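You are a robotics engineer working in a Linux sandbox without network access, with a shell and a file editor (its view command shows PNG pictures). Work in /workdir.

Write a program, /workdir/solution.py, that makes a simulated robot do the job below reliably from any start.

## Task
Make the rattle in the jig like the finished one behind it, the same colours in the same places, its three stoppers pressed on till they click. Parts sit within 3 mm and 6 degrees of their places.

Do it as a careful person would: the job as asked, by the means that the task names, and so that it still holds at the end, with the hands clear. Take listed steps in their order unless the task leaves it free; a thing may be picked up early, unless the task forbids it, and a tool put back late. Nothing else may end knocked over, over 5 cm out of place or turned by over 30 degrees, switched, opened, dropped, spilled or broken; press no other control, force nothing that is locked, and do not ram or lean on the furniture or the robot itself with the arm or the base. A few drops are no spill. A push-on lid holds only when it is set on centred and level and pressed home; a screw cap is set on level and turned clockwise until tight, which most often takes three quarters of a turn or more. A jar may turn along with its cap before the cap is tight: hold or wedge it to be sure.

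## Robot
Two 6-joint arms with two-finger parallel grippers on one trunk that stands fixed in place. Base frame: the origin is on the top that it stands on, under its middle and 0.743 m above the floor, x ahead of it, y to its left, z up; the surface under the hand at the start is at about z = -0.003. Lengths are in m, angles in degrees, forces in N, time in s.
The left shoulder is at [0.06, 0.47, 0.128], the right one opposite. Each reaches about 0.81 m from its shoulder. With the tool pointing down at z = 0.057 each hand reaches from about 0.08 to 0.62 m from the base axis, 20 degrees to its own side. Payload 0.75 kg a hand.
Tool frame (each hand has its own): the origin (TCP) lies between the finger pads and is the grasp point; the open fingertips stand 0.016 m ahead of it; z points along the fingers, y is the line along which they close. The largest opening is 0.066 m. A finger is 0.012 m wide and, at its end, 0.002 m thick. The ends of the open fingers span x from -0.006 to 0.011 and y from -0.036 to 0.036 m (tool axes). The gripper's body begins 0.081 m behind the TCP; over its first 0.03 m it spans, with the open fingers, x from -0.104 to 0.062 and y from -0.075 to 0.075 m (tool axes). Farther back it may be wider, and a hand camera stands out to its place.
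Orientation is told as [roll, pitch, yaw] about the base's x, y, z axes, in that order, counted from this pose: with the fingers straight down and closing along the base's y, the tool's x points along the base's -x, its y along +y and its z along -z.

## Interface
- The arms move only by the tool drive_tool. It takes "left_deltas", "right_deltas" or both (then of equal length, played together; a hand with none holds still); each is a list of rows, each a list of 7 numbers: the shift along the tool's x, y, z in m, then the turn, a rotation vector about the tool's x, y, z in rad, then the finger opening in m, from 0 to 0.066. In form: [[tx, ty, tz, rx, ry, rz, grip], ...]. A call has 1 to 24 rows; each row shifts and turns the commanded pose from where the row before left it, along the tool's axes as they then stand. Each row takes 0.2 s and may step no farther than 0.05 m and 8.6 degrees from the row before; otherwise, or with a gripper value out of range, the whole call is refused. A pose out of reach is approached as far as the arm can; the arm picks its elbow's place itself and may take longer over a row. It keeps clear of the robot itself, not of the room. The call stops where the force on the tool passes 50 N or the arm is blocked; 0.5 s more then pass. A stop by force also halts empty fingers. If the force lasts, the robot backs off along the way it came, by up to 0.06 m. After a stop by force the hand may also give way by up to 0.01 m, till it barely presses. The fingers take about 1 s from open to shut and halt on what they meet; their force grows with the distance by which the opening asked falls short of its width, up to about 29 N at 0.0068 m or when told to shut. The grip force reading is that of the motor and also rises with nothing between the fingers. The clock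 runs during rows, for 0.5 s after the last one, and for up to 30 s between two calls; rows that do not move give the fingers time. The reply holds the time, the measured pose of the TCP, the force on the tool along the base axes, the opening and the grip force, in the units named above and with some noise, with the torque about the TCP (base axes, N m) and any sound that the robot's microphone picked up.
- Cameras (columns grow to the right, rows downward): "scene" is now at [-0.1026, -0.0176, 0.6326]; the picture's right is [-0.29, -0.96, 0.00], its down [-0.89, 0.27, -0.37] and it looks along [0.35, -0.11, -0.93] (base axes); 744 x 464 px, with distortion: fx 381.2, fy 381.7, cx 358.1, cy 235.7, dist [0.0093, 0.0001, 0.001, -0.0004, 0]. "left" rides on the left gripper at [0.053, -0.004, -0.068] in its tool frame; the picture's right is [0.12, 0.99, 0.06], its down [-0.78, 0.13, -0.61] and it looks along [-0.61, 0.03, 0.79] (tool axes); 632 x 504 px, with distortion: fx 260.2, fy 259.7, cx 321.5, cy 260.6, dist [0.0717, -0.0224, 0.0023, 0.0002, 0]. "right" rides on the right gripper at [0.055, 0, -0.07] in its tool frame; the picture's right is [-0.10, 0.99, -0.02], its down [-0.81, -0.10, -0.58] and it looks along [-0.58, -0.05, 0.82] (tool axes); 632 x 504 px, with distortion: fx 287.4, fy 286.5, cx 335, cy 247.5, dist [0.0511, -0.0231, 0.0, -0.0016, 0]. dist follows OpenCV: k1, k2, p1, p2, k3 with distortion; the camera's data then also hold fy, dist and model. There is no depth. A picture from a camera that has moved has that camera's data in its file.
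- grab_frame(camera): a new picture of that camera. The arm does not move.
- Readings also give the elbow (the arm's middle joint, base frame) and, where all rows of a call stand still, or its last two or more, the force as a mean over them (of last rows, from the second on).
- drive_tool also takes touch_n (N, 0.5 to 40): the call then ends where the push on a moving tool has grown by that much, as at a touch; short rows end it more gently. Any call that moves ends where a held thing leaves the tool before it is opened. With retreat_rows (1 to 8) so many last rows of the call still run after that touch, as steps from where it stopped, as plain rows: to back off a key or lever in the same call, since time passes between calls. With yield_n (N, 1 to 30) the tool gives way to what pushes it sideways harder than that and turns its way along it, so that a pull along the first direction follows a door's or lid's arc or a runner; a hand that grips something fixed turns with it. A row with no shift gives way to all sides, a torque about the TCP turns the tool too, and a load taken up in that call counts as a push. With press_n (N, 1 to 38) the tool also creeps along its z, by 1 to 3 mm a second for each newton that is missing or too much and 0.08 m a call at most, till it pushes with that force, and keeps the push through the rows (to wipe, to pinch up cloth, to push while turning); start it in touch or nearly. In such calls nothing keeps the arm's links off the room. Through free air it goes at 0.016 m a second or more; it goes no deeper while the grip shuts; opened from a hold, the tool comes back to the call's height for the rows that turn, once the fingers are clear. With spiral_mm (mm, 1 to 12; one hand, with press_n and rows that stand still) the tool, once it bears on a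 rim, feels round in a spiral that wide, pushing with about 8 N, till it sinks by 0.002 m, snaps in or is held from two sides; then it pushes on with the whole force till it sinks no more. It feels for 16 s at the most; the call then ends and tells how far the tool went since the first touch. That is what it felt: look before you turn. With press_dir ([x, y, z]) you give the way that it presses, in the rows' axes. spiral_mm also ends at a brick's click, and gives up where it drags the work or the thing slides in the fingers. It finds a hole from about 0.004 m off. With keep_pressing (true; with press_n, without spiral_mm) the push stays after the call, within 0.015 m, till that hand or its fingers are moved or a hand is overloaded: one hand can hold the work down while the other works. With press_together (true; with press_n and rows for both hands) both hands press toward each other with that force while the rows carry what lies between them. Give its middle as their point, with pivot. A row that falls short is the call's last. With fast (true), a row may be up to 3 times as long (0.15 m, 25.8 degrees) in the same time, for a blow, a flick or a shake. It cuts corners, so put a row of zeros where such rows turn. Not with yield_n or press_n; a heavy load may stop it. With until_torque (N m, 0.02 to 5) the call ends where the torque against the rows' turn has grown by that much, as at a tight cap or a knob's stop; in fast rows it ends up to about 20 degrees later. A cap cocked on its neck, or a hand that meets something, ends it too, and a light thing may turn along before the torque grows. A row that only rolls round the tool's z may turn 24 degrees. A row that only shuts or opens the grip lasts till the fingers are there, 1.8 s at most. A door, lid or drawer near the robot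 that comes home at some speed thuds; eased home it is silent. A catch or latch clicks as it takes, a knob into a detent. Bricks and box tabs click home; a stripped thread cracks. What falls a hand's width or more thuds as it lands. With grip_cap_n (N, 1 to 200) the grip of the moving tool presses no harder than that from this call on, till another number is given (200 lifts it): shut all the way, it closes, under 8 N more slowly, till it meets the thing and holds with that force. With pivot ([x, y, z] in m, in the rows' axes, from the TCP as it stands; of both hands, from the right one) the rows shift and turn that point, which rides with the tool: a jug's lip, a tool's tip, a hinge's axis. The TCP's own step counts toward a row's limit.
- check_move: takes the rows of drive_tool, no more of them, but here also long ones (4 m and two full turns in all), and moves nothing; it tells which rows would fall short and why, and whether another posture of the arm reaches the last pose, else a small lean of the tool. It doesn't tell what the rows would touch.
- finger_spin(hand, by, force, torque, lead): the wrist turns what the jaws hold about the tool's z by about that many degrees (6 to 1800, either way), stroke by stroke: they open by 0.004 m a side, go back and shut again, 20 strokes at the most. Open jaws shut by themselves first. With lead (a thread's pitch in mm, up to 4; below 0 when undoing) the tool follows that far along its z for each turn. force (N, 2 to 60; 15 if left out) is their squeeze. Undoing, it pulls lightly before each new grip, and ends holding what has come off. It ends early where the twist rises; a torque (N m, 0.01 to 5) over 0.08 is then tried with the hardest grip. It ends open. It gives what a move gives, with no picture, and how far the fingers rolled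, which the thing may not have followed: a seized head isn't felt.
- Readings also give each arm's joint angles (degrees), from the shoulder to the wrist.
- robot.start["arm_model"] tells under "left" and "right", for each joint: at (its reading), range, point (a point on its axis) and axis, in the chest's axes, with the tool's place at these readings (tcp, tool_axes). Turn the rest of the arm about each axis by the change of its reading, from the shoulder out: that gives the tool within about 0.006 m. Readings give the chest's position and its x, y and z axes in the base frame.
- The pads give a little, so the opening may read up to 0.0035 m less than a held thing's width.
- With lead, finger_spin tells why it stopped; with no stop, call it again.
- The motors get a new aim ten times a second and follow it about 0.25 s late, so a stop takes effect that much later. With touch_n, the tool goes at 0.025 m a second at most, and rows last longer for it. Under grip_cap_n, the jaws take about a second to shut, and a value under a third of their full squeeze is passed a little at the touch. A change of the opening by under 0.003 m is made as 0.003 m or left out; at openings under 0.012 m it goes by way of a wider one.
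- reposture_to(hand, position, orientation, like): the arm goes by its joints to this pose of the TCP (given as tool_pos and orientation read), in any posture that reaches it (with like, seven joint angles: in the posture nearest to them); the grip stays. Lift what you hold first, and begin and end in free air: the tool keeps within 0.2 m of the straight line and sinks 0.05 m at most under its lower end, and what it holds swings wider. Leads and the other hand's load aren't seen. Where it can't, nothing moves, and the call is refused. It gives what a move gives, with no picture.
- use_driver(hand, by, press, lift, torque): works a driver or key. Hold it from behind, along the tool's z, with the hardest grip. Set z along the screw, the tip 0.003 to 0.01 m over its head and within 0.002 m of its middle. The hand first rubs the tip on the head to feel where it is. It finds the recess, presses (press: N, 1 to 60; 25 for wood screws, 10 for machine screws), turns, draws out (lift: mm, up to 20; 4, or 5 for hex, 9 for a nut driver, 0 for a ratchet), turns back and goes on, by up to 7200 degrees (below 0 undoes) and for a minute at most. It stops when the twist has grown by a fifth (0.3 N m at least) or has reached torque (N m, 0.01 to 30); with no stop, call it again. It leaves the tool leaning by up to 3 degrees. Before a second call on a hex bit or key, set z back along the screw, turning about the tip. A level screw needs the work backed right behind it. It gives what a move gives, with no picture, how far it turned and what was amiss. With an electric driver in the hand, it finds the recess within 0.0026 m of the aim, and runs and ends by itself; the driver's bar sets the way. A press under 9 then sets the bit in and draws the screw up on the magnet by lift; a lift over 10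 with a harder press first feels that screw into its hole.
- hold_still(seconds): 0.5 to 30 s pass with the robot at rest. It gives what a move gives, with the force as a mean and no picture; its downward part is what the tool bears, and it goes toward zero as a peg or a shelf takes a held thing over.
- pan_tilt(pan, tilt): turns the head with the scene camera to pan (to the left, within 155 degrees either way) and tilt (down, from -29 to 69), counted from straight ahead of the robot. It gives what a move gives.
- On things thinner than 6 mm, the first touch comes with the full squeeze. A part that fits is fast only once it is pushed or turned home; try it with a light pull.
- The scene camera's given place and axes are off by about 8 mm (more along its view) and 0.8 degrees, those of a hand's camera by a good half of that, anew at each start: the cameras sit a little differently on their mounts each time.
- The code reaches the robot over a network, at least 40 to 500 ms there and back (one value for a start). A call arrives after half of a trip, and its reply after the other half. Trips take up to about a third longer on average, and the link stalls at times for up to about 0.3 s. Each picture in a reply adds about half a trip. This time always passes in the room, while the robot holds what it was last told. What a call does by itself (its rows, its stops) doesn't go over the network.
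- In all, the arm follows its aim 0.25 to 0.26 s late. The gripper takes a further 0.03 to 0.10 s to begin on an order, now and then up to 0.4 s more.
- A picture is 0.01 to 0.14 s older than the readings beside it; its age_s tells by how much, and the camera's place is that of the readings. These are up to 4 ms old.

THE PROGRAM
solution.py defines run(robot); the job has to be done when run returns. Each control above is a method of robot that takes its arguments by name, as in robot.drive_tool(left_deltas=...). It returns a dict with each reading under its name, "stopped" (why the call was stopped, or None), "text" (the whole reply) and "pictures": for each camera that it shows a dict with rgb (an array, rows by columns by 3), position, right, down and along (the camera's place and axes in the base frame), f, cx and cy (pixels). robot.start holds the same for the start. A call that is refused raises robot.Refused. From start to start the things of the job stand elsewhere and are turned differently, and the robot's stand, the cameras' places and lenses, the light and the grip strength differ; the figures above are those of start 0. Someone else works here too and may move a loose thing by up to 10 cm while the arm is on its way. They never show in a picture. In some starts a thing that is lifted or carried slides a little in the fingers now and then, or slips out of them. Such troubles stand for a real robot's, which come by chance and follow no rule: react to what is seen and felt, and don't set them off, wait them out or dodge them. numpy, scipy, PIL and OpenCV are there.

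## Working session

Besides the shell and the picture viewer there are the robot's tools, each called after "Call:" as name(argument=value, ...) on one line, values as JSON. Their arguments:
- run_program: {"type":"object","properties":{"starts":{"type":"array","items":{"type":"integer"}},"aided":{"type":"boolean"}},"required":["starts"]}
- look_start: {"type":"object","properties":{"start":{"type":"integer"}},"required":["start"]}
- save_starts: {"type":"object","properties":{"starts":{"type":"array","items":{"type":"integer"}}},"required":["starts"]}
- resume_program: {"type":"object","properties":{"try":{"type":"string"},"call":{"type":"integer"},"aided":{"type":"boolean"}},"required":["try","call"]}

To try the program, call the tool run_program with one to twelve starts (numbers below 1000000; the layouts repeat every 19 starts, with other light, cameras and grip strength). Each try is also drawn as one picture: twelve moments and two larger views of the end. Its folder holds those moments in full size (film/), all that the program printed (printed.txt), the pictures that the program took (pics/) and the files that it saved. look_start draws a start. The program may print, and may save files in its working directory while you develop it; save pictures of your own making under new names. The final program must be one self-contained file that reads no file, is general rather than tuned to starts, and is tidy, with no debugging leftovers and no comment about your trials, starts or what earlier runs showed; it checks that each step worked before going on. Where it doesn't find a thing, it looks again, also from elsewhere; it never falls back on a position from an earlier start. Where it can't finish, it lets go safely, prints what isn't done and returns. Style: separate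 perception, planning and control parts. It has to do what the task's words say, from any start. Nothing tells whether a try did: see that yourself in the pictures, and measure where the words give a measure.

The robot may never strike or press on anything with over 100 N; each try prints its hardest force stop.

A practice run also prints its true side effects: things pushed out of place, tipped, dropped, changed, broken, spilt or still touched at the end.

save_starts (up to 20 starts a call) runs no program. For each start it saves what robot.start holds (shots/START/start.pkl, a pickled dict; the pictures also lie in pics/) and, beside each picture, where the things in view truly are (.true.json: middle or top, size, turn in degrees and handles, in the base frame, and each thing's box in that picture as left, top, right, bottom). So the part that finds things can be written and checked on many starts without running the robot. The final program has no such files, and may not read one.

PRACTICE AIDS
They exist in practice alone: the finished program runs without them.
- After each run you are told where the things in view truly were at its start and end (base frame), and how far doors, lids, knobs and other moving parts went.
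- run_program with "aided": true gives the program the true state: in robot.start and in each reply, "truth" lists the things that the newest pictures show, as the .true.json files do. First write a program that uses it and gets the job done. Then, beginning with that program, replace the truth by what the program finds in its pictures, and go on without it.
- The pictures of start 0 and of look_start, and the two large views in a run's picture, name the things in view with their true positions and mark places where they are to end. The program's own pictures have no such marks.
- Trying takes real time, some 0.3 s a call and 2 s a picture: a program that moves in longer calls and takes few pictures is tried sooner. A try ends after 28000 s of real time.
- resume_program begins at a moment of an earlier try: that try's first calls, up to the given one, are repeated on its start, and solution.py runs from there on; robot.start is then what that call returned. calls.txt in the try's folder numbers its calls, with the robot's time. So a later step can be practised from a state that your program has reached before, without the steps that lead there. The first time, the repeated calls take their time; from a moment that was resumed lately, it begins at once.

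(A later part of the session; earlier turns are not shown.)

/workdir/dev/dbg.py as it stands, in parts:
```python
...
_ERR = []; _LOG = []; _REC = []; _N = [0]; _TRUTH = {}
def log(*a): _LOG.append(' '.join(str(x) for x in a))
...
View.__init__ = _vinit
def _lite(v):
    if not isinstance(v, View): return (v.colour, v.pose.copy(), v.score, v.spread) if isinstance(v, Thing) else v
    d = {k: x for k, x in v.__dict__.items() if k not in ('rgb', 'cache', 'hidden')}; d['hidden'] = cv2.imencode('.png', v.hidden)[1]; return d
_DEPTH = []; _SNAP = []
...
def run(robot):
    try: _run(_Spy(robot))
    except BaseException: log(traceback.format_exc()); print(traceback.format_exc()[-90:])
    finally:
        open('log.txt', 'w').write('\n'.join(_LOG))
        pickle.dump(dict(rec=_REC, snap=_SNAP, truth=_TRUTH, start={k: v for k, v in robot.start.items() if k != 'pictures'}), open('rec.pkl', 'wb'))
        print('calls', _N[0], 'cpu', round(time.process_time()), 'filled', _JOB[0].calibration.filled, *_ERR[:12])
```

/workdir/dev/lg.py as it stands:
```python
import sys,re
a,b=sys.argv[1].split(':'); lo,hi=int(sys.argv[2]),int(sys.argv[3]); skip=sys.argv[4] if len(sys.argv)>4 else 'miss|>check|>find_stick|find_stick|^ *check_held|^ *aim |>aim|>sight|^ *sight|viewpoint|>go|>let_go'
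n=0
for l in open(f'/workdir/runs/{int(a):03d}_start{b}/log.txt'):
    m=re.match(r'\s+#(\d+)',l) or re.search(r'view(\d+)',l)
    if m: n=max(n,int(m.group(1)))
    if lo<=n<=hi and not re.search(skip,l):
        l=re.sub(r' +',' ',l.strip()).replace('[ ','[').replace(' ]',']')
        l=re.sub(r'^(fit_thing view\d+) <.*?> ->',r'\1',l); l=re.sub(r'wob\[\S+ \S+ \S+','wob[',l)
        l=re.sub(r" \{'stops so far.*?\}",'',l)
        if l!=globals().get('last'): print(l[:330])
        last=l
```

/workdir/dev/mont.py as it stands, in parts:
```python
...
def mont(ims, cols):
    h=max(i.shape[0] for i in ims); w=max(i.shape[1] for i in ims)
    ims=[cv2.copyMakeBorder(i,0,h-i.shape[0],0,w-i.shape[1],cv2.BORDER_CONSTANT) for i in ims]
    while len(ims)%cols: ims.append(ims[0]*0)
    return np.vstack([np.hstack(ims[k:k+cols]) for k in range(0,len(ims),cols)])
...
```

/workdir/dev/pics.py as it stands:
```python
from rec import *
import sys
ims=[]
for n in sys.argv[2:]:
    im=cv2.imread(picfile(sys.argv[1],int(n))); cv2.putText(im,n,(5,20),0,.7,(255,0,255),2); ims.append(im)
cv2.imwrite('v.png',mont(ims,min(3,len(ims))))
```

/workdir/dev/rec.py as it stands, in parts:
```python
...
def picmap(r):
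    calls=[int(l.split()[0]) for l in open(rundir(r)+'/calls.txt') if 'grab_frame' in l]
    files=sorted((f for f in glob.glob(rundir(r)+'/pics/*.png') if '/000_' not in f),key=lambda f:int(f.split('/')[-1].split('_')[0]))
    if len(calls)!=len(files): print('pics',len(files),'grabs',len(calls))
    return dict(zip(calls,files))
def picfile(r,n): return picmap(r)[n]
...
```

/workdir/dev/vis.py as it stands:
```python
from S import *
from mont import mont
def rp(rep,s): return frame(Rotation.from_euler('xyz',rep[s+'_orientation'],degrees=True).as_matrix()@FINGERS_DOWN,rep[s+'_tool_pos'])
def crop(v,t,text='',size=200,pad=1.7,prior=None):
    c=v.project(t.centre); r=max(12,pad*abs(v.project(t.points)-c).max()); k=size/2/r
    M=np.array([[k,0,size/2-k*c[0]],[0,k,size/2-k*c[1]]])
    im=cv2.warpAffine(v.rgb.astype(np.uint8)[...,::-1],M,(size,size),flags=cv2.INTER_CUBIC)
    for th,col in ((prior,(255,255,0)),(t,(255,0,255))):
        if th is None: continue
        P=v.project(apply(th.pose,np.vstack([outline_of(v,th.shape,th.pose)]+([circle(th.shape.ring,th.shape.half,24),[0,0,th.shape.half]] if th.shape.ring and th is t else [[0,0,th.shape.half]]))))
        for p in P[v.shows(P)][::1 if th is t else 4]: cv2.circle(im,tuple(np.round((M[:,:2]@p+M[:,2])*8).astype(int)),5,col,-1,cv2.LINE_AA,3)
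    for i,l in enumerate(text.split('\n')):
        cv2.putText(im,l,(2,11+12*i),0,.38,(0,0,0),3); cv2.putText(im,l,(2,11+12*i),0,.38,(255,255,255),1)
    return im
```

Call:
run_program(starts=[4,5,1,2,3,8,9,10,11,12])

```text
start 4: the simulator could not run this start; take another

start 5: the program crashed; ended at 865 s after 661 calls; force stops 0; side effects: none; picture: runs/021_start5/film.png
truly, at the start (base frame, m): red bottle top middle [0.372, 0.191, 0.021], turned 20.0 degrees; white bead middle [0.429, -0.54, 0.004], turned 91.0 degrees; yellow bottle top middle [0.278, 0.112, 0.021], turned -131.0 degrees; green bottle top middle [0.332, 0.241, 0.021], turned -141.0 degrees; black bead middle [0.524, -0.484, 0.004], turned 80.0 degrees; red bottle top middle [0.326, 0.152, 0.021], turned 40.0 degrees; yellow bottle top middle [0.284, 0.203, 0.021], turned 17.0 degrees; blue bead middle [0.329, -0.333, 0.004], turned -32.0 degrees; green bottle top middle [0.237, 0.163, 0.021], turned 38.0 degrees; stopper middle [0.262, -0.347, 0.016], turned -148.0 degrees; stopper middle [0.293, -0.378, 0.016], turned -180.0 degrees; stopper middle [0.356, -0.461, 0.016], turned 121.0 degrees; rattle stick middle [0.388, -0.109, 0.033], turned -89.0 degrees; bottle top board middle [0.306, 0.177, 0.009], turned -141.0 degrees; finished rattle middle [0.619, -0.106, 0.105], turned -89.0 degrees; bead board middle [0.282, -0.403, 0.005], turned -61.0 degrees
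truly, at the end (base frame, m): red bottle top middle [0.389, -0.088, 0.021], turned -108.0 degrees; white bead middle [0.389, -0.089, 0.032], turned 90.0 degrees; yellow bottle top middle [0.388, -0.089, 0.039], turned 109.0 degrees; green bottle top middle [0.391, -0.217, 0.039], turned 75.0 degrees; black bead middle [0.39, -0.154, 0.032], turned 107.0 degrees; red bottle top middle [0.39, -0.152, 0.039], turned -77.0 degrees; yellow bottle top middle [0.392, -0.218, 0.021], turned -107.0 degrees; blue bead middle [0.391, -0.218, 0.032], turned -64.0 degrees; green bottle top middle [0.39, -0.154, 0.021], turned -71.0 degrees; stopper middle [0.39, -0.218, 0.059], turned -179.0 degrees; stopper middle [0.389, -0.153, 0.059], turned 76.0 degrees; stopper middle [0.388, -0.089, 0.059], turned 118.0 degrees; bead board middle [0.282, -0.403, 0.005], turned -61.0 degrees; bottle top board middle [0.305, 0.179, 0.009], turned -141.0 degrees; rattle stick middle [0.389, -0.109, 0.033], turned -89.0 degrees
Traceback (most recent call last):
  File "solution.py", line 1830, in run
    pickle.dump(dict(rec=_REC, snap=_SNAP, truth=_TRUTH, start={k: v for k, v in robot.start.items() if k != 'pictures'}), open('rec.pkl', 'wb'))
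    ~~~~~~~~~~~^^^^^^^^^^^^^^^^^^^^^^^^^^^^^^^^^^^^^^^^^^^^^^^^^^^^^^^^^^^^^^^^^^^^^^^^^^^^^^^^^^^^^^^^^^^^^^^^^^^^^^^^^^^^^^^^^^^^^^^^^^^^^^^^^^
_pickle.PicklingError: Can't pickle <class '<run_path>.View'>: import of module '<run_path>' failed

start 1: the program crashed; ended at 1106 s after 770 calls; force stops 0; side effects: none; picture: runs/021_start1/film.png
truly, at the start (base frame, m): red bottle top middle [0.156, 0.203, 0.019], turned 99.0 degrees; white bead middle [0.22, -0.282, 0.003], turned -26.0 degrees; yellow bottle top middle [0.224, 0.255, 0.019], turned -94.0 degrees; green bottle top middle [0.212, 0.134, 0.019], turned 96.0 degrees; black bead middle [0.286, -0.151, 0.003], turned -165.0 degrees; red bottle top middle [0.149, 0.141, 0.019], turned -99.0 degrees; yellow bottle top middle [0.16, 0.262, 0.019], turned 83.0 degrees; blue bead middle [0.385, -0.374, 0.003], turned 17.0 degrees; green bottle top middle [0.219, 0.197, 0.019], turned 89.0 degrees; stopper middle [0.328, -0.301, 0.014], turned 105.0 degrees; stopper middle [0.373, -0.452, 0.003], turned 50.0 degrees; stopper middle [0.214, -0.551, 0.003], turned -74.0 degrees; finished rattle middle [0.439, -0.118, 0.104], turned -94.0 degrees; rattle stick middle [0.209, -0.104, 0.031], turned -94.0 degrees; bottle top board middle [0.187, 0.199, 0.007], turned -96.0 degrees; bead board middle [0.311, -0.358, 0.004], turned -84.0 degrees
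truly, at the end (base frame, m): red bottle top middle [0.205, -0.147, 0.037], turned -76.0 degrees; yellow bottle top middle [0.203, -0.21, 0.019], turned 140.0 degrees; green bottle top middle [0.206, -0.147, 0.019], turned -32.0 degrees; black bead middle [0.205, -0.147, 0.03], turned 139.0 degrees; red bottle top middle [0.21, -0.084, 0.019], turned 152.0 degrees; yellow bottle top middle [0.208, -0.085, 0.037], turned -39.0 degrees; blue bead middle [0.201, -0.21, 0.03], turned 5.0 degrees; green bottle top middle [0.201, -0.21, 0.037], turned -110.0 degrees; stopper middle [0.354, -0.226, 0.003], turned -32.0 degrees; stopper middle [0.209, -0.085, 0.056], turned 124.0 degrees; stopper middle [0.214, -0.551, 0.003], turned -74.0 degrees; bead board middle [0.31, -0.354, 0.004], turned -85.0 degrees; bottle top board middle [0.189, 0.2, 0.007], turned -96.0 degrees; finished rattle middle [0.439, -0.118, 0.104], turned -94.0 degrees; rattle stick middle [0.208, -0.104, 0.031], turned -94.0 degrees
Not done: the orange stopper did not get onto pin 2. The three pins hold [4, 3, 3] of their 4 parts each.
Traceback (most recent call last):
  File "solution.py", line 1830, in run
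    pickle.dump(dict(rec=_REC, snap=_SNAP, truth=_TRUTH, start={k: v for k, v in robot.start.items() if k != 'pictures'}), open('rec.pkl', 'wb'))
    ~~~~~~~~~~~^^^^^^^^^^^^^^^^^^^^^^^^^^^^^^^^^^^^^^^^^^^^^^^^^^^^^^^^^^^^^^^^^^^^^^^^^^^^^^^^^^^^^^^^^^^^^^^^^^^^^^^^^^^^^^^^^^^^^^^^^^^^^^^^^^
_pickle.PicklingError: Can't pickle <class '<run_path>.View'>: import of module '<run_path>' failed

start 2: the program crashed; ended at 1102 s after 548 calls; force stops 0; side effects: none; picture: runs/021_start2/film.png
truly, at the start (base frame, m): red bottle top middle [0.362, 0.239, 0.021], turned -72.0 degrees; white bead middle [0.187, -0.338, 0.017], turned 72.0 degrees; yellow bottle top middle [0.302, 0.231, 0.021], turned -74.0 degrees; green bottle top middle [0.368, 0.178, 0.021], turned 108.0 degrees; black bead middle [0.304, -0.263, 0.005], turned -81.0 degrees; red bottle top middle [0.306, 0.173, 0.021], turned 109.0 degrees; yellow bottle top middle [0.373, 0.119, 0.021], turned -72.0 degrees; blue bead middle [0.435, -0.51, 0.005], turned -96.0 degrees; green bottle top middle [0.314, 0.113, 0.021], turned -90.0 degrees; stopper middle [0.243, -0.368, 0.017], turned -177.0 degrees; stopper middle [0.252, -0.429, 0.017], turned -34.0 degrees; stopper middle [0.261, -0.463, 0.017], turned -52.0 degrees; bottle top board middle [0.337, 0.175, 0.01], turned -84.0 degrees; rattle stick middle [0.325, -0.102, 0.033], turned -93.0 degrees; finished rattle middle [0.555, -0.113, 0.106], turned -93.0 degrees; bead board middle [0.243, -0.413, 0.006], turned -88.0 degrees
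truly, at the end (base frame, m): red bottle top middle [0.328, -0.084, 0.022], turned 63.0 degrees; white bead middle [0.327, -0.084, 0.033], turned -4.0 degrees; yellow bottle top middle [0.301, 0.232, 0.021], turned -75.0 degrees; green bottle top middle [0.325, -0.146, 0.022], turned -36.0 degrees; black bead middle [0.304, -0.263, 0.005], turned -81.0 degrees; red bottle top middle [0.305, 0.174, 0.021], turned 109.0 degrees; yellow bottle top middle [0.322, -0.208, 0.022], turned 156.0 degrees; blue bead middle [0.435, -0.51, 0.005], turned -96.0 degrees; green bottle top middle [0.313, 0.115, 0.021], turned -90.0 degrees; stopper middle [0.243, -0.368, 0.017], turned -177.0 degrees; stopper middle [0.252, -0.429, 0.017], turned -34.0 degrees; stopper middle [0.261, -0.463, 0.017], turned -52.0 degrees; bead board middle [0.243, -0.413, 0.006], turned -88.0 degrees; bottle top board middle [0.337, 0.177, 0.01], turned -85.0 degrees; rattle stick middle [0.326, -0.103, 0.033], turned -93.0 degrees
Not done: no black bead was found. The three pins hold [2, 1, 1] of their 4 parts each.
Traceback (most recent call last):
  File "solution.py", line 1830, in run
    pickle.dump(dict(rec=_REC, snap=_SNAP, truth=_TRUTH, start={k: v for k, v in robot.start.items() if k != 'pictures'}), open('rec.pkl', 'wb'))
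    ~~~~~~~~~~~^^^^^^^^^^^^^^^^^^^^^^^^^^^^^^^^^^^^^^^^^^^^^^^^^^^^^^^^^^^^^^^^^^^^^^^^^^^^^^^^^^^^^^^^^^^^^^^^^^^^^^^^^^^^^^^^^^^^^^^^^^^^^^^^^^
_pickle.PicklingError: Can't pickle <class '<run_path>.View'>: import of module '<run_path>' failed

start 3: the program crashed; ended at 886 s after 580 calls; force stops 0; side effects: none; picture: runs/021_start3/film.png
truly, at the start (base frame, m): red bottle top middle [0.245, 0.157, 0.022], turned 65.0 degrees; white bead middle [0.251, -0.415, 0.005], turned -178.0 degrees; yellow bottle top middle [0.305, 0.221, 0.022], turned -107.0 degrees; green bottle top middle [0.243, 0.218, 0.022], turned 91.0 degrees; black bead middle [0.402, -0.295, 0.005], turned 116.0 degrees; red bottle top middle [0.241, 0.277, 0.022], turned 84.0 degrees; yellow bottle top middle [0.301, 0.282, 0.022], turned 117.0 degrees; blue bead middle [0.413, -0.473, 0.005], turned -2.0 degrees; green bottle top middle [0.309, 0.162, 0.022], turned -88.0 degrees; stopper middle [0.334, -0.244, 0.005], turned 46.0 degrees; stopper middle [0.345, -0.358, 0.017], turned -154.0 degrees; stopper middle [0.364, -0.455, 0.017], turned -165.0 degrees; finished rattle middle [0.503, -0.055, 0.106], turned -84.0 degrees; rattle stick middle [0.273, -0.077, 0.033], turned -84.0 degrees; bottle top board middle [0.275, 0.219, 0.01], turned -87.0 degrees; bead board middle [0.322, -0.376, 0.006], turned -83.0 degrees
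truly, at the end (base frame, m): red bottle top middle [0.272, -0.057, 0.022], turned 57.0 degrees; yellow bottle top middle [0.273, -0.056, 0.04], turned 123.0 degrees; green bottle top middle [0.285, -0.182, 0.04], turned -31.0 degrees; red bottle top middle [0.278, -0.12, 0.04], turned -41.0 degrees; yellow bottle top middle [0.284, -0.183, 0.022], turned -22.0 degrees; blue bead middle [0.285, -0.183, 0.033], turned 5.0 degrees; green bottle top middle [0.278, -0.119, 0.022], turned 151.0 degrees; stopper middle [0.278, -0.12, 0.059], turned -44.0 degrees; stopper middle [0.272, -0.057, 0.059], turned 123.0 degrees; stopper middle [0.284, -0.183, 0.059], turned -157.0 degrees; bead board middle [0.322, -0.376, 0.006], turned -83.0 degrees; bottle top board middle [0.272, 0.221, 0.01], turned -87.0 degrees; rattle stick middle [0.274, -0.076, 0.033], turned -85.0 degrees
Traceback (most recent call last):
  File "solution.py", line 1830, in run
    pickle.dump(dict(rec=_REC, snap=_SNAP, truth=_TRUTH, start={k: v for k, v in robot.start.items() if k != 'pictures'}), open('rec.pkl', 'wb'))
    ~~~~~~~~~~~^^^^^^^^^^^^^^^^^^^^^^^^^^^^^^^^^^^^^^^^^^^^^^^^^^^^^^^^^^^^^^^^^^^^^^^^^^^^^^^^^^^^^^^^^^^^^^^^^^^^^^^^^^^^^^^^^^^^^^^^^^^^^^^^^^
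_pickle.PicklingError: Can't pickle <class '<run_path>.View'>: import of module '<run_path>' failed

start 8: the program crashed; ended at 822 s after 644 calls; force stops 2, the hardest at 54 N; side effects: none; picture: runs/021_start8/film.png
truly, at the start (base frame, m): red bottle top middle [0.445, 0.307, 0.019], turned -128.0 degrees; white bead middle [0.249, -0.122, 0.003], turned 40.0 degrees; yellow bottle top middle [0.504, 0.281, 0.019], turned 86.0 degrees; green bottle top middle [0.479, 0.225, 0.019], turned 46.0 degrees; black bead middle [0.464, -0.118, 0.003], turned -49.0 degrees; red bottle top middle [0.452, 0.171, 0.019], turned -110.0 degrees; yellow bottle top middle [0.395, 0.199, 0.019], turned -118.0 degrees; blue bead middle [0.441, -0.459, 0.003], turned 73.0 degrees; green bottle top middle [0.42, 0.252, 0.019], turned -105.0 degrees; stopper middle [0.4, -0.233, 0.003], turned 48.0 degrees; stopper middle [0.265, -0.283, 0.014], turned -153.0 degrees; stopper middle [0.278, -0.399, 0.014], turned -145.0 degrees; rattle stick middle [0.336, -0.09, 0.031], turned -90.0 degrees; finished rattle middle [0.567, -0.083, 0.104], turned -90.0 degrees; bottle top board middle [0.45, 0.24, 0.007], turned -115.0 degrees; bead board middle [0.256, -0.361, 0.004], turned -77.0 degrees
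truly, at the end (base frame, m): red bottle top middle [0.337, -0.072, 0.019], turned 71.0 degrees; white bead middle [0.335, -0.072, 0.03], turned 3.0 degrees; yellow bottle top middle [0.335, -0.073, 0.037], turned -73.0 degrees; green bottle top middle [0.335, -0.199, 0.037], turned -108.0 degrees; black bead middle [0.335, -0.135, 0.03], turned 127.0 degrees; red bottle top middle [0.334, -0.135, 0.037], turned 37.0 degrees; yellow bottle top middle [0.335, -0.198, 0.019], turned 106.0 degrees; green bottle top middle [0.336, -0.135, 0.019], turned 108.0 degrees; stopper middle [0.336, -0.071, 0.056], turned 41.0 degrees; stopper middle [0.204, -0.14, 0.003], turned -170.0 degrees; stopper middle [0.278, -0.399, 0.014], turned -145.0 degrees; bead board middle [0.256, -0.361, 0.004], turned -77.0 degrees; bottle top board middle [0.446, 0.24, 0.007], turned -115.0 degrees; rattle stick middle [0.336, -0.091, 0.031], turned -90.0 degrees
Not done: the stopper on pin 2 did not click. The three pins hold [4, 4, 3] of their 4 parts each.
Traceback (most recent call last):
  File "solution.py", line 1830, in run
    pickle.dump(dict(rec=_REC, snap=_SNAP, truth=_TRUTH, start={k: v for k, v in robot.start.items() if k != 'pictures'}), open('rec.pkl', 'wb'))
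    ~~~~~~~~~~~^^^^^^^^^^^^^^^^^^^^^^^^^^^^^^^^^^^^^^^^^^^^^^^^^^^^^^^^^^^^^^^^^^^^^^^^^^^^^^^^^^^^^^^^^^^^^^^^^^^^^^^^^^^^^^^^^^^^^^^^^^^^^^^^^^
_pickle.PicklingError: Can't pickle <class '<run_path>.View'>: import of module '<run_path>' failed

start 9: the program crashed; ended at 690 s after 500 calls; force stops 0; side effects: none; picture: runs/021_start9/film.png
truly, at the start (base frame, m): red bottle top middle [0.234, 0.16, 0.02], turned -141.0 degrees; white bead middle [0.372, -0.332, 0.016], turned -170.0 degrees; yellow bottle top middle [0.337, 0.241, 0.02], turned -129.0 degrees; green bottle top middle [0.282, 0.266, 0.02], turned 59.0 degrees; black bead middle [0.425, -0.199, 0.005], turned -72.0 degrees; red bottle top middle [0.259, 0.212, 0.02], turned 51.0 degrees; yellow bottle top middle [0.314, 0.19, 0.02], turned 58.0 degrees; blue bead middle [0.279, -0.452, 0.005], turned -174.0 degrees; green bottle top middle [0.289, 0.137, 0.02], turned 78.0 degrees; stopper middle [0.347, -0.284, 0.016], turned -82.0 degrees; stopper middle [0.348, -0.326, 0.016], turned -59.0 degrees; stopper middle [0.373, -0.486, 0.005], turned -6.0 degrees; bottle top board middle [0.286, 0.201, 0.009], turned -113.0 degrees; rattle stick middle [0.309, -0.059, 0.031], turned -89.0 degrees; finished rattle middle [0.538, -0.043, 0.106], turned -89.0 degrees; bead board middle [0.328, -0.348, 0.005], turned -87.0 degrees
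truly, at the end (base frame, m): red bottle top middle [0.31, -0.04, 0.021], turned 112.0 degrees; white bead middle [0.31, -0.04, 0.031], turned -179.0 degrees; yellow bottle top middle [0.31, -0.041, 0.037], turned 82.0 degrees; green bottle top middle [0.313, -0.159, 0.037], turned -70.0 degrees; red bottle top middle [0.311, -0.101, 0.037], turned -174.0 degrees; yellow bottle top middle [0.313, -0.161, 0.021], turned -71.0 degrees; green bottle top middle [0.31, -0.1, 0.021], turned -30.0 degrees; stopper middle [0.309, -0.04, 0.056], turned -34.0 degrees; stopper middle [0.31, -0.1, 0.056], turned -128.0 degrees; stopper middle [0.312, -0.16, 0.056], turned 2.0 degrees; bead board middle [0.328, -0.348, 0.005], turned -87.0 degrees; bottle top board middle [0.285, 0.203, 0.009], turned -114.0 degrees
Traceback (most recent call last):
  File "solution.py", line 1830, in run
    pickle.dump(dict(rec=_REC, snap=_SNAP, truth=_TRUTH, start={k: v for k, v in robot.start.items() if k != 'pictures'}), open('rec.pkl', 'wb'))
    ~~~~~~~~~~~^^^^^^^^^^^^^^^^^^^^^^^^^^^^^^^^^^^^^^^^^^^^^^^^^^^^^^^^^^^^^^^^^^^^^^^^^^^^^^^^^^^^^^^^^^^^^^^^^^^^^^^^^^^^^^^^^^^^^^^^^^^^^^^^^^
_pickle.PicklingError: Can't pickle <class '<run_path>.View'>: import of module '<run_path>' failed

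start 10: the simulator could not run this start; take another

start 11: the program crashed; ended at 940 s after 652 calls; force stops 0; side effects: none; picture: runs/021_start11/film.png
truly, at the start (base frame, m): red bottle top middle [0.295, 0.179, 0.024], turned 97.0 degrees; white bead middle [0.298, -0.288, 0.02], turned 87.0 degrees; yellow bottle top middle [0.287, 0.304, 0.024], turned 110.0 degrees; green bottle top middle [0.352, 0.31, 0.024], turned -84.0 degrees; black bead middle [0.365, -0.046, 0.007], turned 116.0 degrees; red bottle top middle [0.364, 0.184, 0.024], turned -77.0 degrees; yellow bottle top middle [0.29, 0.241, 0.024], turned -79.0 degrees; blue bead middle [0.334, -0.067, 0.007], turned -37.0 degrees; green bottle top middle [0.356, 0.248, 0.024], turned -108.0 degrees; stopper middle [0.33, -0.307, 0.02], turned 40.0 degrees; stopper middle [0.38, -0.305, 0.02], turned -153.0 degrees; stopper middle [0.315, -0.487, 0.007], turned 109.0 degrees; finished rattle middle [0.479, -0.053, 0.108], turned -85.0 degrees; rattle stick middle [0.249, -0.072, 0.037], turned -85.0 degrees; bottle top board middle [0.324, 0.244, 0.012], turned -85.0 degrees; bead board middle [0.346, -0.346, 0.008], turned -46.0 degrees
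truly, at the end (base frame, m): red bottle top middle [0.249, -0.051, 0.025], turned -51.0 degrees; yellow bottle top middle [0.26, -0.182, 0.025], turned -29.0 degrees; green bottle top middle [0.26, -0.184, 0.043], turned 137.0 degrees; red bottle top middle [0.255, -0.117, 0.043], turned 149.0 degrees; yellow bottle top middle [0.249, -0.051, 0.043], turned 76.0 degrees; green bottle top middle [0.255, -0.117, 0.025], turned 112.0 degrees; stopper middle [0.254, -0.117, 0.063], turned 30.0 degrees; stopper middle [0.248, -0.051, 0.063], turned -177.0 degrees; stopper middle [0.259, -0.183, 0.063], turned 115.0 degrees; bead board middle [0.346, -0.346, 0.008], turned -46.0 degrees; bottle top board middle [0.321, 0.244, 0.012], turned -85.0 degrees; rattle stick middle [0.25, -0.071, 0.037], turned -85.0 degrees
Traceback (most recent call last):
  File "solution.py", line 1830, in run
    pickle.dump(dict(rec=_REC, snap=_SNAP, truth=_TRUTH, start={k: v for k, v in robot.start.items() if k != 'pictures'}), open('rec.pkl', 'wb'))
    ~~~~~~~~~~~^^^^^^^^^^^^^^^^^^^^^^^^^^^^^^^^^^^^^^^^^^^^^^^^^^^^^^^^^^^^^^^^^^^^^^^^^^^^^^^^^^^^^^^^^^^^^^^^^^^^^^^^^^^^^^^^^^^^^^^^^^^^^^^^^^
_pickle.PicklingError: Can't pickle <class '<run_path>.View'>: import of module '<run_path>' failed

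start 12: the program crashed; ended at 874 s after 572 calls; force stops 0; side effects: none; picture: runs/021_start12/film.png
truly, at the start (base frame, m): red bottle top middle [0.198, 0.201, 0.015], turned -104.0 degrees; white bead middle [0.454, -0.242, -0.001], turned -123.0 degrees; yellow bottle top middle [0.203, 0.147, 0.015], turned -81.0 degrees; green bottle top middle [0.131, 0.254, 0.015], turned -74.0 degrees; black bead middle [0.437, -0.367, -0.001], turned -168.0 degrees; red bottle top middle [0.136, 0.197, 0.015], turned -88.0 degrees; yellow bottle top middle [0.143, 0.14, 0.015], turned -92.0 degrees; blue bead middle [0.29, -0.275, -0.001], turned 142.0 degrees; green bottle top middle [0.192, 0.261, 0.015], turned -61.0 degrees; stopper middle [0.368, -0.261, -0.001], turned 153.0 degrees; stopper middle [0.336, -0.346, 0.01], turned 116.0 degrees; stopper middle [0.345, -0.425, 0.01], turned 131.0 degrees; rattle stick middle [0.301, -0.081, 0.026], turned -83.0 degrees; finished rattle middle [0.53, -0.054, 0.1], turned -83.0 degrees; bottle top board middle [0.168, 0.2, 0.004], turned -85.0 degrees; bead board middle [0.311, -0.386, 0.0], turned -66.0 degrees
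truly, at the end (base frame, m): red bottle top middle [0.3, -0.063, 0.015], turned 155.0 degrees; yellow bottle top middle [0.314, -0.182, 0.015], turned 104.0 degrees; green bottle top middle [0.314, -0.182, 0.032], turned 113.0 degrees; black bead middle [0.307, -0.122, 0.026], turned -168.0 degrees; red bottle top middle [0.307, -0.122, 0.032], turned -177.0 degrees; yellow bottle top middle [0.3, -0.062, 0.032], turned 151.0 degrees; blue bead middle [0.313, -0.182, 0.026], turned 64.0 degrees; green bottle top middle [0.307, -0.122, 0.015], turned -173.0 degrees; stopper middle [0.306, -0.123, 0.05], turned 138.0 degrees; stopper middle [0.299, -0.063, 0.05], turned 112.0 degrees; stopper middle [0.313, -0.182, 0.05], turned 132.0 degrees; bead board middle [0.311, -0.386, 0.0], turned -66.0 degrees; bottle top board middle [0.166, 0.204, 0.004], turned -84.0 degrees; rattle stick middle [0.301, -0.081, 0.026], turned -83.0 degrees
Traceback (most recent call last):
  File "solution.py", line 1830, in run
    pickle.dump(dict(rec=_REC, snap=_SNAP, truth=_TRUTH, start={k: v for k, v in robot.start.items() if k != 'pictures'}), open('rec.pkl', 'wb'))
    ~~~~~~~~~~~^^^^^^^^^^^^^^^^^^^^^^^^^^^^^^^^^^^^^^^^^^^^^^^^^^^^^^^^^^^^^^^^^^^^^^^^^^^^^^^^^^^^^^^^^^^^^^^^^^^^^^^^^^^^^^^^^^^^^^^^^^^^^^^^^^
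_pickle.PicklingError: Can't pickle <class '<run_path>.View'>: import of module '<run_path>' failed
```

```bash
cd /workdir && python3 - <<'E'
p='dev/dbg.py'; s=open(p).read()
s=s.replace("def _lite(v):\n","def _lite(v):\n    if isinstance(v, list): return [_lite(x) for x in v]\n")
s=s.replace("        pickle.dump(dict(rec","        print('calls', _N[0], 'cpu', round(time.process_time()), 'filled', _JOB[0].calibration.filled, *_ERR[:12])\n        pickle.dump(dict(rec")
s=s[:s.rindex("        print('calls'")]
open(p,'w').write(s)
E
cat > dev/er.py <<'E'
# one line per run: mounts and errors
import sys,glob,re
for a in sys.argv[1:]:
  for d in sorted(glob.glob(f'/workdir/runs/{int(a.split(":")[0]):03d}_start{a.split(":")[1] if ":" in a else "*"}')):
    try: L=open(d+'/log.txt').read().split('\n')
    except OSError: continue
    n=0; out=[]; cur=''; shown=''
    for l in L:
        m=re.match(r'\s+#(\d+)',l) or re.search(r'view(\d+)',l)
        if m: n=max(n,int(m.group(1)))
        m=re.match(r'>(mount|press_home)\s+(\w+)\s*(\d?)',l)
        if m: cur=(m.group(2)[:3]+m.group(3)) if m.group(1)=='mount' else 'press'+m.group(2)
        e=None
        if l.startswith('!!'): e=l.split()[1]+('(stop)' if 'stopped' in l else '')
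        elif 'seated -> False' in l: e='unseated'
        elif 'press_home -> False' in l: e='noclick'
        elif '>survey' in l and n>60: e='survey'
        elif re.search(r'(calibrate|read_pattern|and_stand) -> False',l): e=l.split()[0]
        if e:
            if cur!=shown: out.append(f'[{cur}]'); shown=cur
            out.append(f'{n}{e}')
    print(d.split('/')[-1],n,*out[:40])
E
python3 dev/er.py 21
```

```text
021_start1 770 [red0] 59sight [whi0] 243check_held [red1] 425pick [gre2] 491pick [ora1] 639let_go 641survey 649unseated 667approach 673approach 679approach 685approach 691approach 697approach 703approach 709approach 715approach 721approach 727approach 733approach 739approach 745approach 751approach 757approach 763approach 769approach
021_start10 727 [gre1] 122sight [ora1] 522check_held 533unseated 556check_held 567unseated 625thread 636unseated
021_start11 652 [yel2] 160pick 191sight 234sight [gre2] 495sight [ora2] 606survey
021_start12 572 [yel2] 133pick(stop) [whi0] 180sight 208check_held [yel0] 315sight
021_start2 548 [red0] 57pick [whi0] 205survey 223check_held [bla1] 282survey 297survey 338survey 372survey 546find
021_start3 580 [red0] 48pick 76sight
021_start5 661 [red0] 86sight [red1] 436pick
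021_start8 644 [yel0] 305sight [red1] 352pick [ora1] 513check_held [press1] 542noclick 560noclick 577press_home(stop) 601noclick 619press_home(stop) 643noclick
021_start9 500 [red0] 58sight [yel0] 281sight
```

```bash
cd /workdir && python3 dev/lg.py 21:8 498 530 'miss|find_stick|viewpoint|>go|go ->|sight|locate_part|>check|check_held ->|>aim|aim ->|^ *aim  ' | cut -c1-170; cd dev; python3 - <<'E'
from rec import *
print([n for n in picmap('21:8') if 495<n<545],[n for n in picmap('21:10') if 505<n<535],[n for n in picmap('21:1') if 620<n<650])
E
```

```text
#498 t675 r n7 [316.5 -298.2 76.1] [-1.2, 1.5, 45.2] F [-4.5, -2.2, 3.4] w66.0>66.0/0.1
fit_thing view497 <wood [257.6 -362.1 -1.8] ax[-0. -0. 57.3] q0.83> 38/46 sw-0.11 0.1s
fit_thing view499 <orange [269.1 -282.4 15.4] ax[-0.4 0.7 57.3] q0.88> 56/64 sw0.06 0.0s
inspect -> [<orange [269.1 -282.4 15.4] ax[-0.4 0.7 57.3] q2.89>] 2.4s
find -> <orange [269.1 -282.4 15.4] ax[-0.4 0.7 57.3] q4.00> 2.4s
>pick <orange [269.1 -282.4 15.4] ax[-0.4 0.7 57.3] q4.00>
>approach <orange [269.1 -282.4 15.4] ax[-0.4 0.7 57.3] q4.00>
#500 t681 r n9 [271.5 -281.1 49.2] [-1.4, 1.5, 84.4] F [1.3, 1.2, 6.2] w29.7>30.0/0.0
approach -> <grasp [269.5 -279.7 27.]y82t[0. 0.] w30 c1.2> 0.4s
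fit_thing view501 <orange [269.1 -282.4 15.6] ax[-0.1 1.2 57.3] q0.97> 62/64 sw-0.05 0.0s
#502 t682 r n1 [268.1 -281.5 42.] [-0.4, 1.8, 84.4] F [1.3, -0.1, 5.8] w29.7>30.0/0.2
#503 t684 r n4 [267.8 -280.7 24.9] [-0.3, 1.8, 84.6] F [1.6, 0.4, 5.6] w29.7>30.0/0.0
fit_thing view504 <orange [268.8 -282.3 15.7] ax[-0.1 1.5 57.3] q0.97> 62/64 sw-0.03 0.0s
#505 t686 r n3 [267. -280.3 24.4] [-0.4, 1.8, 84.8] F [-4.0, -5.0, 5.3] w8.7>14.5/18.0 {'grip_cap_n': 20}
#506 t687 r n3 [267. -280.3 24.4] [-0.4, 1.8, 84.8] F [-4.4, -3.8, 5.4] w8.7>14.5/17.8 {'grip_cap_n': 20}
#507 t688 r n4 [266.4 -280.4 53.1] [-0.6, 2.1, 84.7] F [1.2, 1.0, -8.0] w8.7>14.5/17.3
fit_thing view508 <orange [267.2 -281.7 45.4] ax[-0.1 0.5 57.3] q0.97> 29/29 sw-0.10 0.0s
held <orange [2.8 -0.1 9.7] ax[-0.2 0.2 -57.3] q0.97>
>thread 1
#509 t692 r n15 [350.1 -136.2 91.1] [-1.9, -0.9, 1.4] F [1.3, 1.4, 5.3] w8.7>14.5/17.1
fit_thing view510 <orange [349.9 -135.6 83.8] ax[-0. 0.3 57.3] q0.97> 29/29 sw-0.04 0.0s
held <orange [2.8 -0.1 9.8] ax[-0.2 0.3 -57.3] q0.97>
learn_from_jig view510 -> [343. -90.8 -4.]y-91t[-0.1 -0.1] 329/351 wob[ 0. 0. 0.3 -0.3 0.5 -0.] tab-4.3 s0.978 0.1s
aim-pose [-7.4 1.9 -17.7]
#511 t693 r n2 [342.7 -133. 86.4] [-2.1, -0.8, 1.4] F [7.3, 7.0, 1.5] w8.7>14.5/17.3
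#512 t694 r n1 [341.4 -134.4 75.6] [-1.6, -1.0, 1.4] F [-1.0, -1.2, 3.9] w8.7>14.5/17.6
fit_thing view513 <orange [337.3 -133.3 68.2] ax[7.4 -2. 56.8] q0.14> 5/35 sw1.03 0.0s
!! check_held Mishap('the part does not sit in the fingers')
>recover
#514 t696 r n4 [342.4 -134.4 103.] [-1.6, -0.9, 1.2] F [1.1, 0.2, -8.1] w8.7>14.5/17.5
>set_down
>lay
#515 t699 r n12 [211.8 -139.5 36.8] [-1.7, 0.7, 68.1] F [1.4, 1.4, 4.8] w8.7>14.5/17.4
#516 t700 r n1 [209.5 -139.6 18.7] [-1.6, 0.7, 68.4] F [0.7, 0.9, 5.3] w8.7>14.5/17.3
#517 t701 r n2 [208.9 -138. 11.9] [-1.0, 0.5, 68.0] F [1.5, 3.6, 11.6] w8.7>14.5/17.3
>let_go
#518 t702 r n3 [208.6 -138.5 10.] [-1.0, 0.8, 68.0] F [-1.7, -2.5, 3.4] w27.7>27.4/0.1 {'grip_cap_n': 200}
#519 t704 r n4 [209.1 -138.2 33.3] [-1.1, 1.0, 67.9] F [-2.0, 0.7, -8.6] w27.7>27.4/0.0
>mount orange 1
>seated orange 1
learn_from_jig view520 -> [342.9 -90.8 -4.4]y-91t[0.1 0.1] 77/77 wob[ 0.1 0.2 0. -0.3 0.5 -0.] tab-4.2 s0.978 0.1s
fit_thing view520 <orange [342.5 -133.8 57.1] ax[0.1 0.1 57.3] q0.00> 0/1 sw0.00 0.0s
#521 t706 r n9 [347.2 -140.5 119.] [-1.5, 0.1, 24.5] F [-10.4, -10.3, -2.7] w66.0>65.5/0.0
learn_from_jig view522 -> [342.4 -90.9 -4.]y-91t[0. 0.] 356/376 wob[ -0.1 -0. 0.3 -0.3 0.4 0.1] tab-4.3 s0.978 0.1s
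fit_thing view522 <orange [341. -134.3 52.] ax[3.9 1.5 57.1] q0.72> 46/64 sw0.94 0.0s
#523 t709 r n10 [343.9 -144. 116.4] [-1.6, -1.7, -21.4] F [10.5, 11.0, -0.6] w66.0>65.5/0.1
learn_from_jig view524 -> [342.3 -91.1 -4.2]y-91t[0. 0.] 296/317 wob[ -0.1 0.1 0.1 -0.1 0.2 0.1] tab-4.3 s0.978 0.1s
fit_thing view524 <orange [340.8 -133.9 52.4] ax[3.9 -2.1 57.1] q0.70> 45/64 sw0.93 0.0s
seated -> True 0.5s
mount -> True 0.5s
>press_home 1
#525 t712 r n3 [343.2 -145.3 115.9] [-1.8, -1.8, -21.8] F [10.4, 12.7, 0.1] w4.5>4.3/0.0 {'grip_cap_n': 200}
learn_from_jig view526 -> [342.4 -90.9 -4.2]y-91t[0.1 -0.] 254/272 wob[ 0.1 -0.1 0. -0.1 0.2 0.1] tab-4.3 s0.978 0.1s
#527 t713 r n1 [341.7 -134.3 88.9] [-1.3, -1.7, -21.5] F [1.8, 1.7, 4.7] w4.5>4.3/0.0
#528 t714 r n1 [341.9 -135.2 82.8] [-1.4, -1.4, -21.5] F [0.6, 1.4, 5.3] w4.5>4.3/0.0
#529 t715 r n3 [343.4 -136.4 77.] [-1.5, -1.7, -22.0] F [1.4, 0.8, 5.5] w4.5>4.3/0.0
#530 t716 r n1 [342.6 -137.3 73.5] [-1.9, -1.6, -21.9] F [0.1, 1.6, 5.3] w4.5>4.3/0.0Traceback (most recent call last):
  File "<stdin>", line 2, in <module>
  File "/workdir/dev/rec.py", line 9, in picmap
    calls=[int(l.split()[0]) for l in open(rundir(r)+'/calls.txt') if 'grab_frame' in l]
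                                      ~~~~^^^^^^^^^^^^^^^^^^^^^^^^
FileNotFoundError: [Errno 2] No such file or directory: '/workdir/runs/021_start10/calls.txt'
```

```bash
cd /workdir; ls runs/021_start10 runs/021_start4; python3 dev/lg.py 21:1 626 641 'miss|find_stick|viewpoint|>go|go ->|sight|locate_part|>check|check_held ->|>aim|aim ->|^ *aim  |learn' | cut -c1-250; cd dev; python3 pics.py 21:8 510 513 522
```

```text
runs/021_start10:
log.txt
pics
printed.txt
rec.pkl
solution.py

runs/021_start4:
pics
printed.txt
solution.py
#626 t866 r n1 [209.8 -148.5 76.] [-1.7, -0.2, -4.0] F [0.0, 1.4, 4.8] w8.6>14.5/17.0
#627 t867 r n6 [208.8 -147.1 69.7] [-0.9, -1.6, -3.9] F [-0.5, 1.6, 19.7] w8.6>14.5/17.0
fit_thing view628 <orange [200.8 -146.4 60.6] ax[4. -3.9 57.] q0.87> 26/30 sw1.87 0.0s
held <orange [6.2 -0. 8.2] ax[-6.2 -5.3 -56.7] q0.87>
aim-pose [5. -1.4 2.8]
#629 t869 r n2 [213.1 -149.1 78.1] [-0.9, -1.6, -4.0] F [-1.3, 0.5, -7.8] w8.6>14.5/17.3
#630 t870 r n1 [214.3 -149.6 77.4] [-1.0, -1.8, -3.9] F [-0.8, -2.7, 9.5] w8.6>14.5/17.2
#631 t871 r n1 [214.8 -147.8 77.] [-0.6, -1.9, -3.6] F [-1.5, -5.3, 11.4] w8.6>14.5/17.0
#632 t871 r n1 [214.8 -147.8 77.] [-0.5, -1.9, -4.1] F [0.8, -4.2, 11.1] w8.6>14.5/17.7
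#633 t872 r n1 [214.6 -147.8 76.9] [-0.6, -1.8, -3.9] F [-0.6, -5.4, 10.7] w8.6>14.5/17.4
fit_thing view634 <orange [208.8 -147.7 67.8] ax[0.5 -3. 57.2] q0.87> 26/27 sw-0.87 0.0s
held <orange [4.3 -0.2 8.4] ax[-2.9 -4.3 -57.1] q0.87>
aim-pose [-3.9 -0.7 -4.2]
#635 t873 r n1 [213.7 -147.7 76.6] [-0.6, -1.8, -4.0] F [7.8, 8.8, 8.1] w8.6>14.5/17.3
#636 t874 r n1 [210.9 -148.4 76.9] [-0.5, -1.9, -4.0] F [9.1, 10.6, 8.3] w8.6>14.5/17.0
#637 t876 r n8 [214.5 -148. 66.1] [0.1, -2.4, -4.2] F [6.0, -2.3, 21.5] w8.6>14.5/16.7
fit_thing view638 <orange [211. -147.7 56.6] ax[-5.4 -2.2 57.] q0.57> 17/26 sw-1.13 0.0s
held <orange [2. -0.1 8.6] ax[2.6 -3.2 -57.2] q0.57>
aim-pose [-7.8 -0.3 6.8]
>let_go
#639 t879 r n3 [214.8 -148. 66.2] [0.1, -2.4, -4.1] F [0.8, 3.8, 1.7] w27.6>27.5/0.2 {'grip_cap_n': 200} {'right hand out of reach, approached as far as the arm can': "row 1 (row 1: the arm can't take that pose from this posture; short by 0.0 m and 3
!! let_go NoWay('right hand out of reach, approached as far as the arm can')
>recover
#640 t880 r n3 [214.8 -148. 66.2] [0.1, -2.4, -4.1] F [2.1, 3.5, 1.4] w27.6>27.5/0.1 {'grip_cap_n': 200}
#641 t881 r n4 [204.6 -153.4 76.9] [0.0, -2.4, -4.3] F [-0.2, -0.4, -8.8] w27.6>27.5/0.1
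>survey
```

View /workdir/dev/v.png

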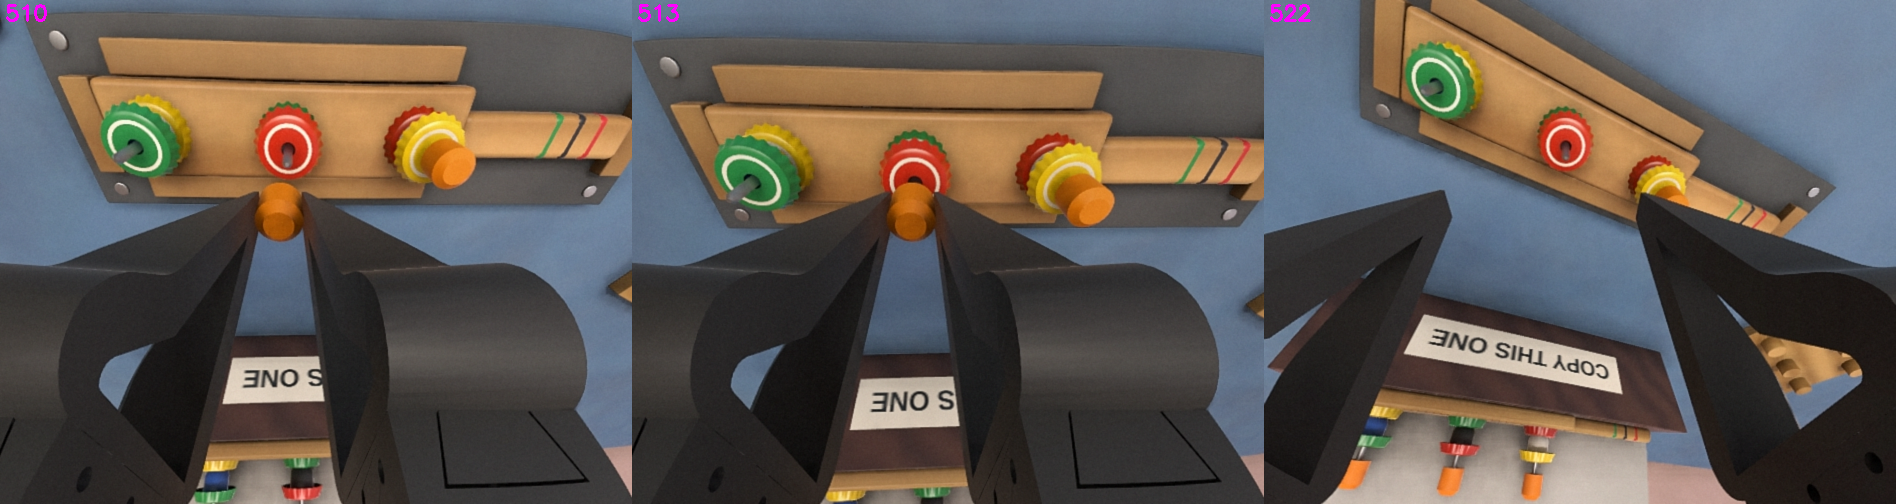

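```bash
cd /workdir; for s in 1 10 11 12 3 5 8 9; do grep -B3 "^!! sight" runs/021_start$s/log.txt | grep -v "^!!\|^--\|learn_from\|miss\|approach" | tr -s ' ' | cut -c1-110 | paste - - ; done; cd dev; python3 - <<'E'
from rec import *
ims=[]
for r,n in (('21:1',59),('21:11',191),('21:11',234),('21:11',495),('21:12',180),('21:12',315),('21:3',76),('21:5',86),('21:8',305),('21:9',58),('21:9',281),('21:1',243),('21:12',208),('21:2',223)):
    im=cv2.imread(picfile(r,n))[100:360,180:480].copy(); cv2.putText(im,f'{r} {n}',(5,20),0,.6,(255,0,255),2); ims.append(im)
cv2.imwrite('v.png',mont(ims,5))
E
```

```text
 >sight <red [208.2 -41.2 24.9] ax[ 0. -0. 57.3] q4.00> 0.008	 fit_thing view59 <red [208.2 -41.2 24.9] ax[ 0. -0. 57.3] q4.00> -> <red [208.2 -40. 23.7] ax[ 1.2 2.5 57.2] 
 >sight <green [343.4 -33.5 25.3] ax[-0.2 0.1 57.3] q1.00> 0.004	 fit_thing view122 <green [343.4 -33.5 25.3] ax[-0.2 0.1 57.3] q1.00> -> <green [343.6 -33.2 24. ] ax[ 0.1 1. 
 >sight <yellow [252.3 -8.3 27.8] ax[-0.1 0.8 57.3] q1.00> 0.004	 fit_thing view191 <yellow [252.3 -8.3 27.8] ax[-0.1 0.8 57.3] q1.00> -> <yellow [252.4 -8.1 26. ] ax[-0.4 1.4
 >sight <yellow [251.3 -6.3 29.9] ax[-0.1 1.5 57.3] q0.57> 0.004	 fit_thing view234 <yellow [251.3 -6.3 29.9] ax[-0.1 1.5 57.3] q0.57> -> <yellow [251.2 -7. 30.2] ax[ 0.2 2.2 
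 >sight <green [250. -6.5 27. ] ax[-0.3 0. 57.3] q4.00> 0.008	 fit_thing view495 <green [250. -6.5 27. ] ax[-0.3 0. 57.3] q4.00> -> <green [250.8 -5.5 25.6] ax[-0.2 2.2 57.
 >sight <white [ 455.2 -248.2 -2.2] ax[-0.2 0.3 57.3] q4.00> 0.008	 fit_thing view180 <white [ 455.2 -248.2 -2.2] ax[-0.2 0.3 57.3] q4.00> -> <white [ 455.2 -248.2 -2.2] ax[-0.2
 >sight <yellow [297.5 -26. 18.6] ax[ 0.6 0.6 57.3] q0.97> 0.004	 fit_thing view315 <yellow [297.5 -26. 18.6] ax[ 0.6 0.6 57.3] q0.97> -> <yellow [298.2 -25.4 16.1] ax[ 0.7 1.
 >sight <red [269. -13.9 30.9] ax[ 0.2 0. 57.3] q4.00> 0.008	 fit_thing view76 <red [269. -13.9 30.9] ax[ 0.2 0. 57.3] q4.00> -> <red [270.9 -10.1 31.7] ax[-0.2 1.9 57.3] 
 >sight <red [386.1 -39.2 27.4] ax[-0.5 2.1 57.3] q0.98> 0.004	 fit_thing view86 <red [386.1 -39.2 27.4] ax[-0.5 2.1 57.3] q0.98> -> <red [386.8 -39.1 25.7] ax[-0.2 1.5 57.3
 >sight <yellow [344.5 -26.5 24.3] ax[ 0.1 0.1 57.3] q4.00> 0.008	 fit_thing view305 <yellow [344.5 -26.5 24.3] ax[ 0.1 0.1 57.3] q4.00> -> <yellow [344.1 -25.7 23.1] ax[ 0.8 1
 >sight <red [308.6 -3. 29.1] ax[-0.2 0.8 57.3] q4.00> 0.008	 fit_thing view58 <red [308.6 -3. 29.1] ax[-0.2 0.8 57.3] q4.00> -> <red [308.1 -2.9 28.4] ax[ 0.6 1.2 57.3] q
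 >sight <yellow [312.4 -0.4 26.2] ax[-0.3 0.7 57.3] q4.00> 0.008	 fit_thing view281 <yellow [312.4 -0.4 26.2] ax[-0.3 0.7 57.3] q4.00> -> <yellow [312.3 -3.7 24.3] ax[ 0.6 1.1
```

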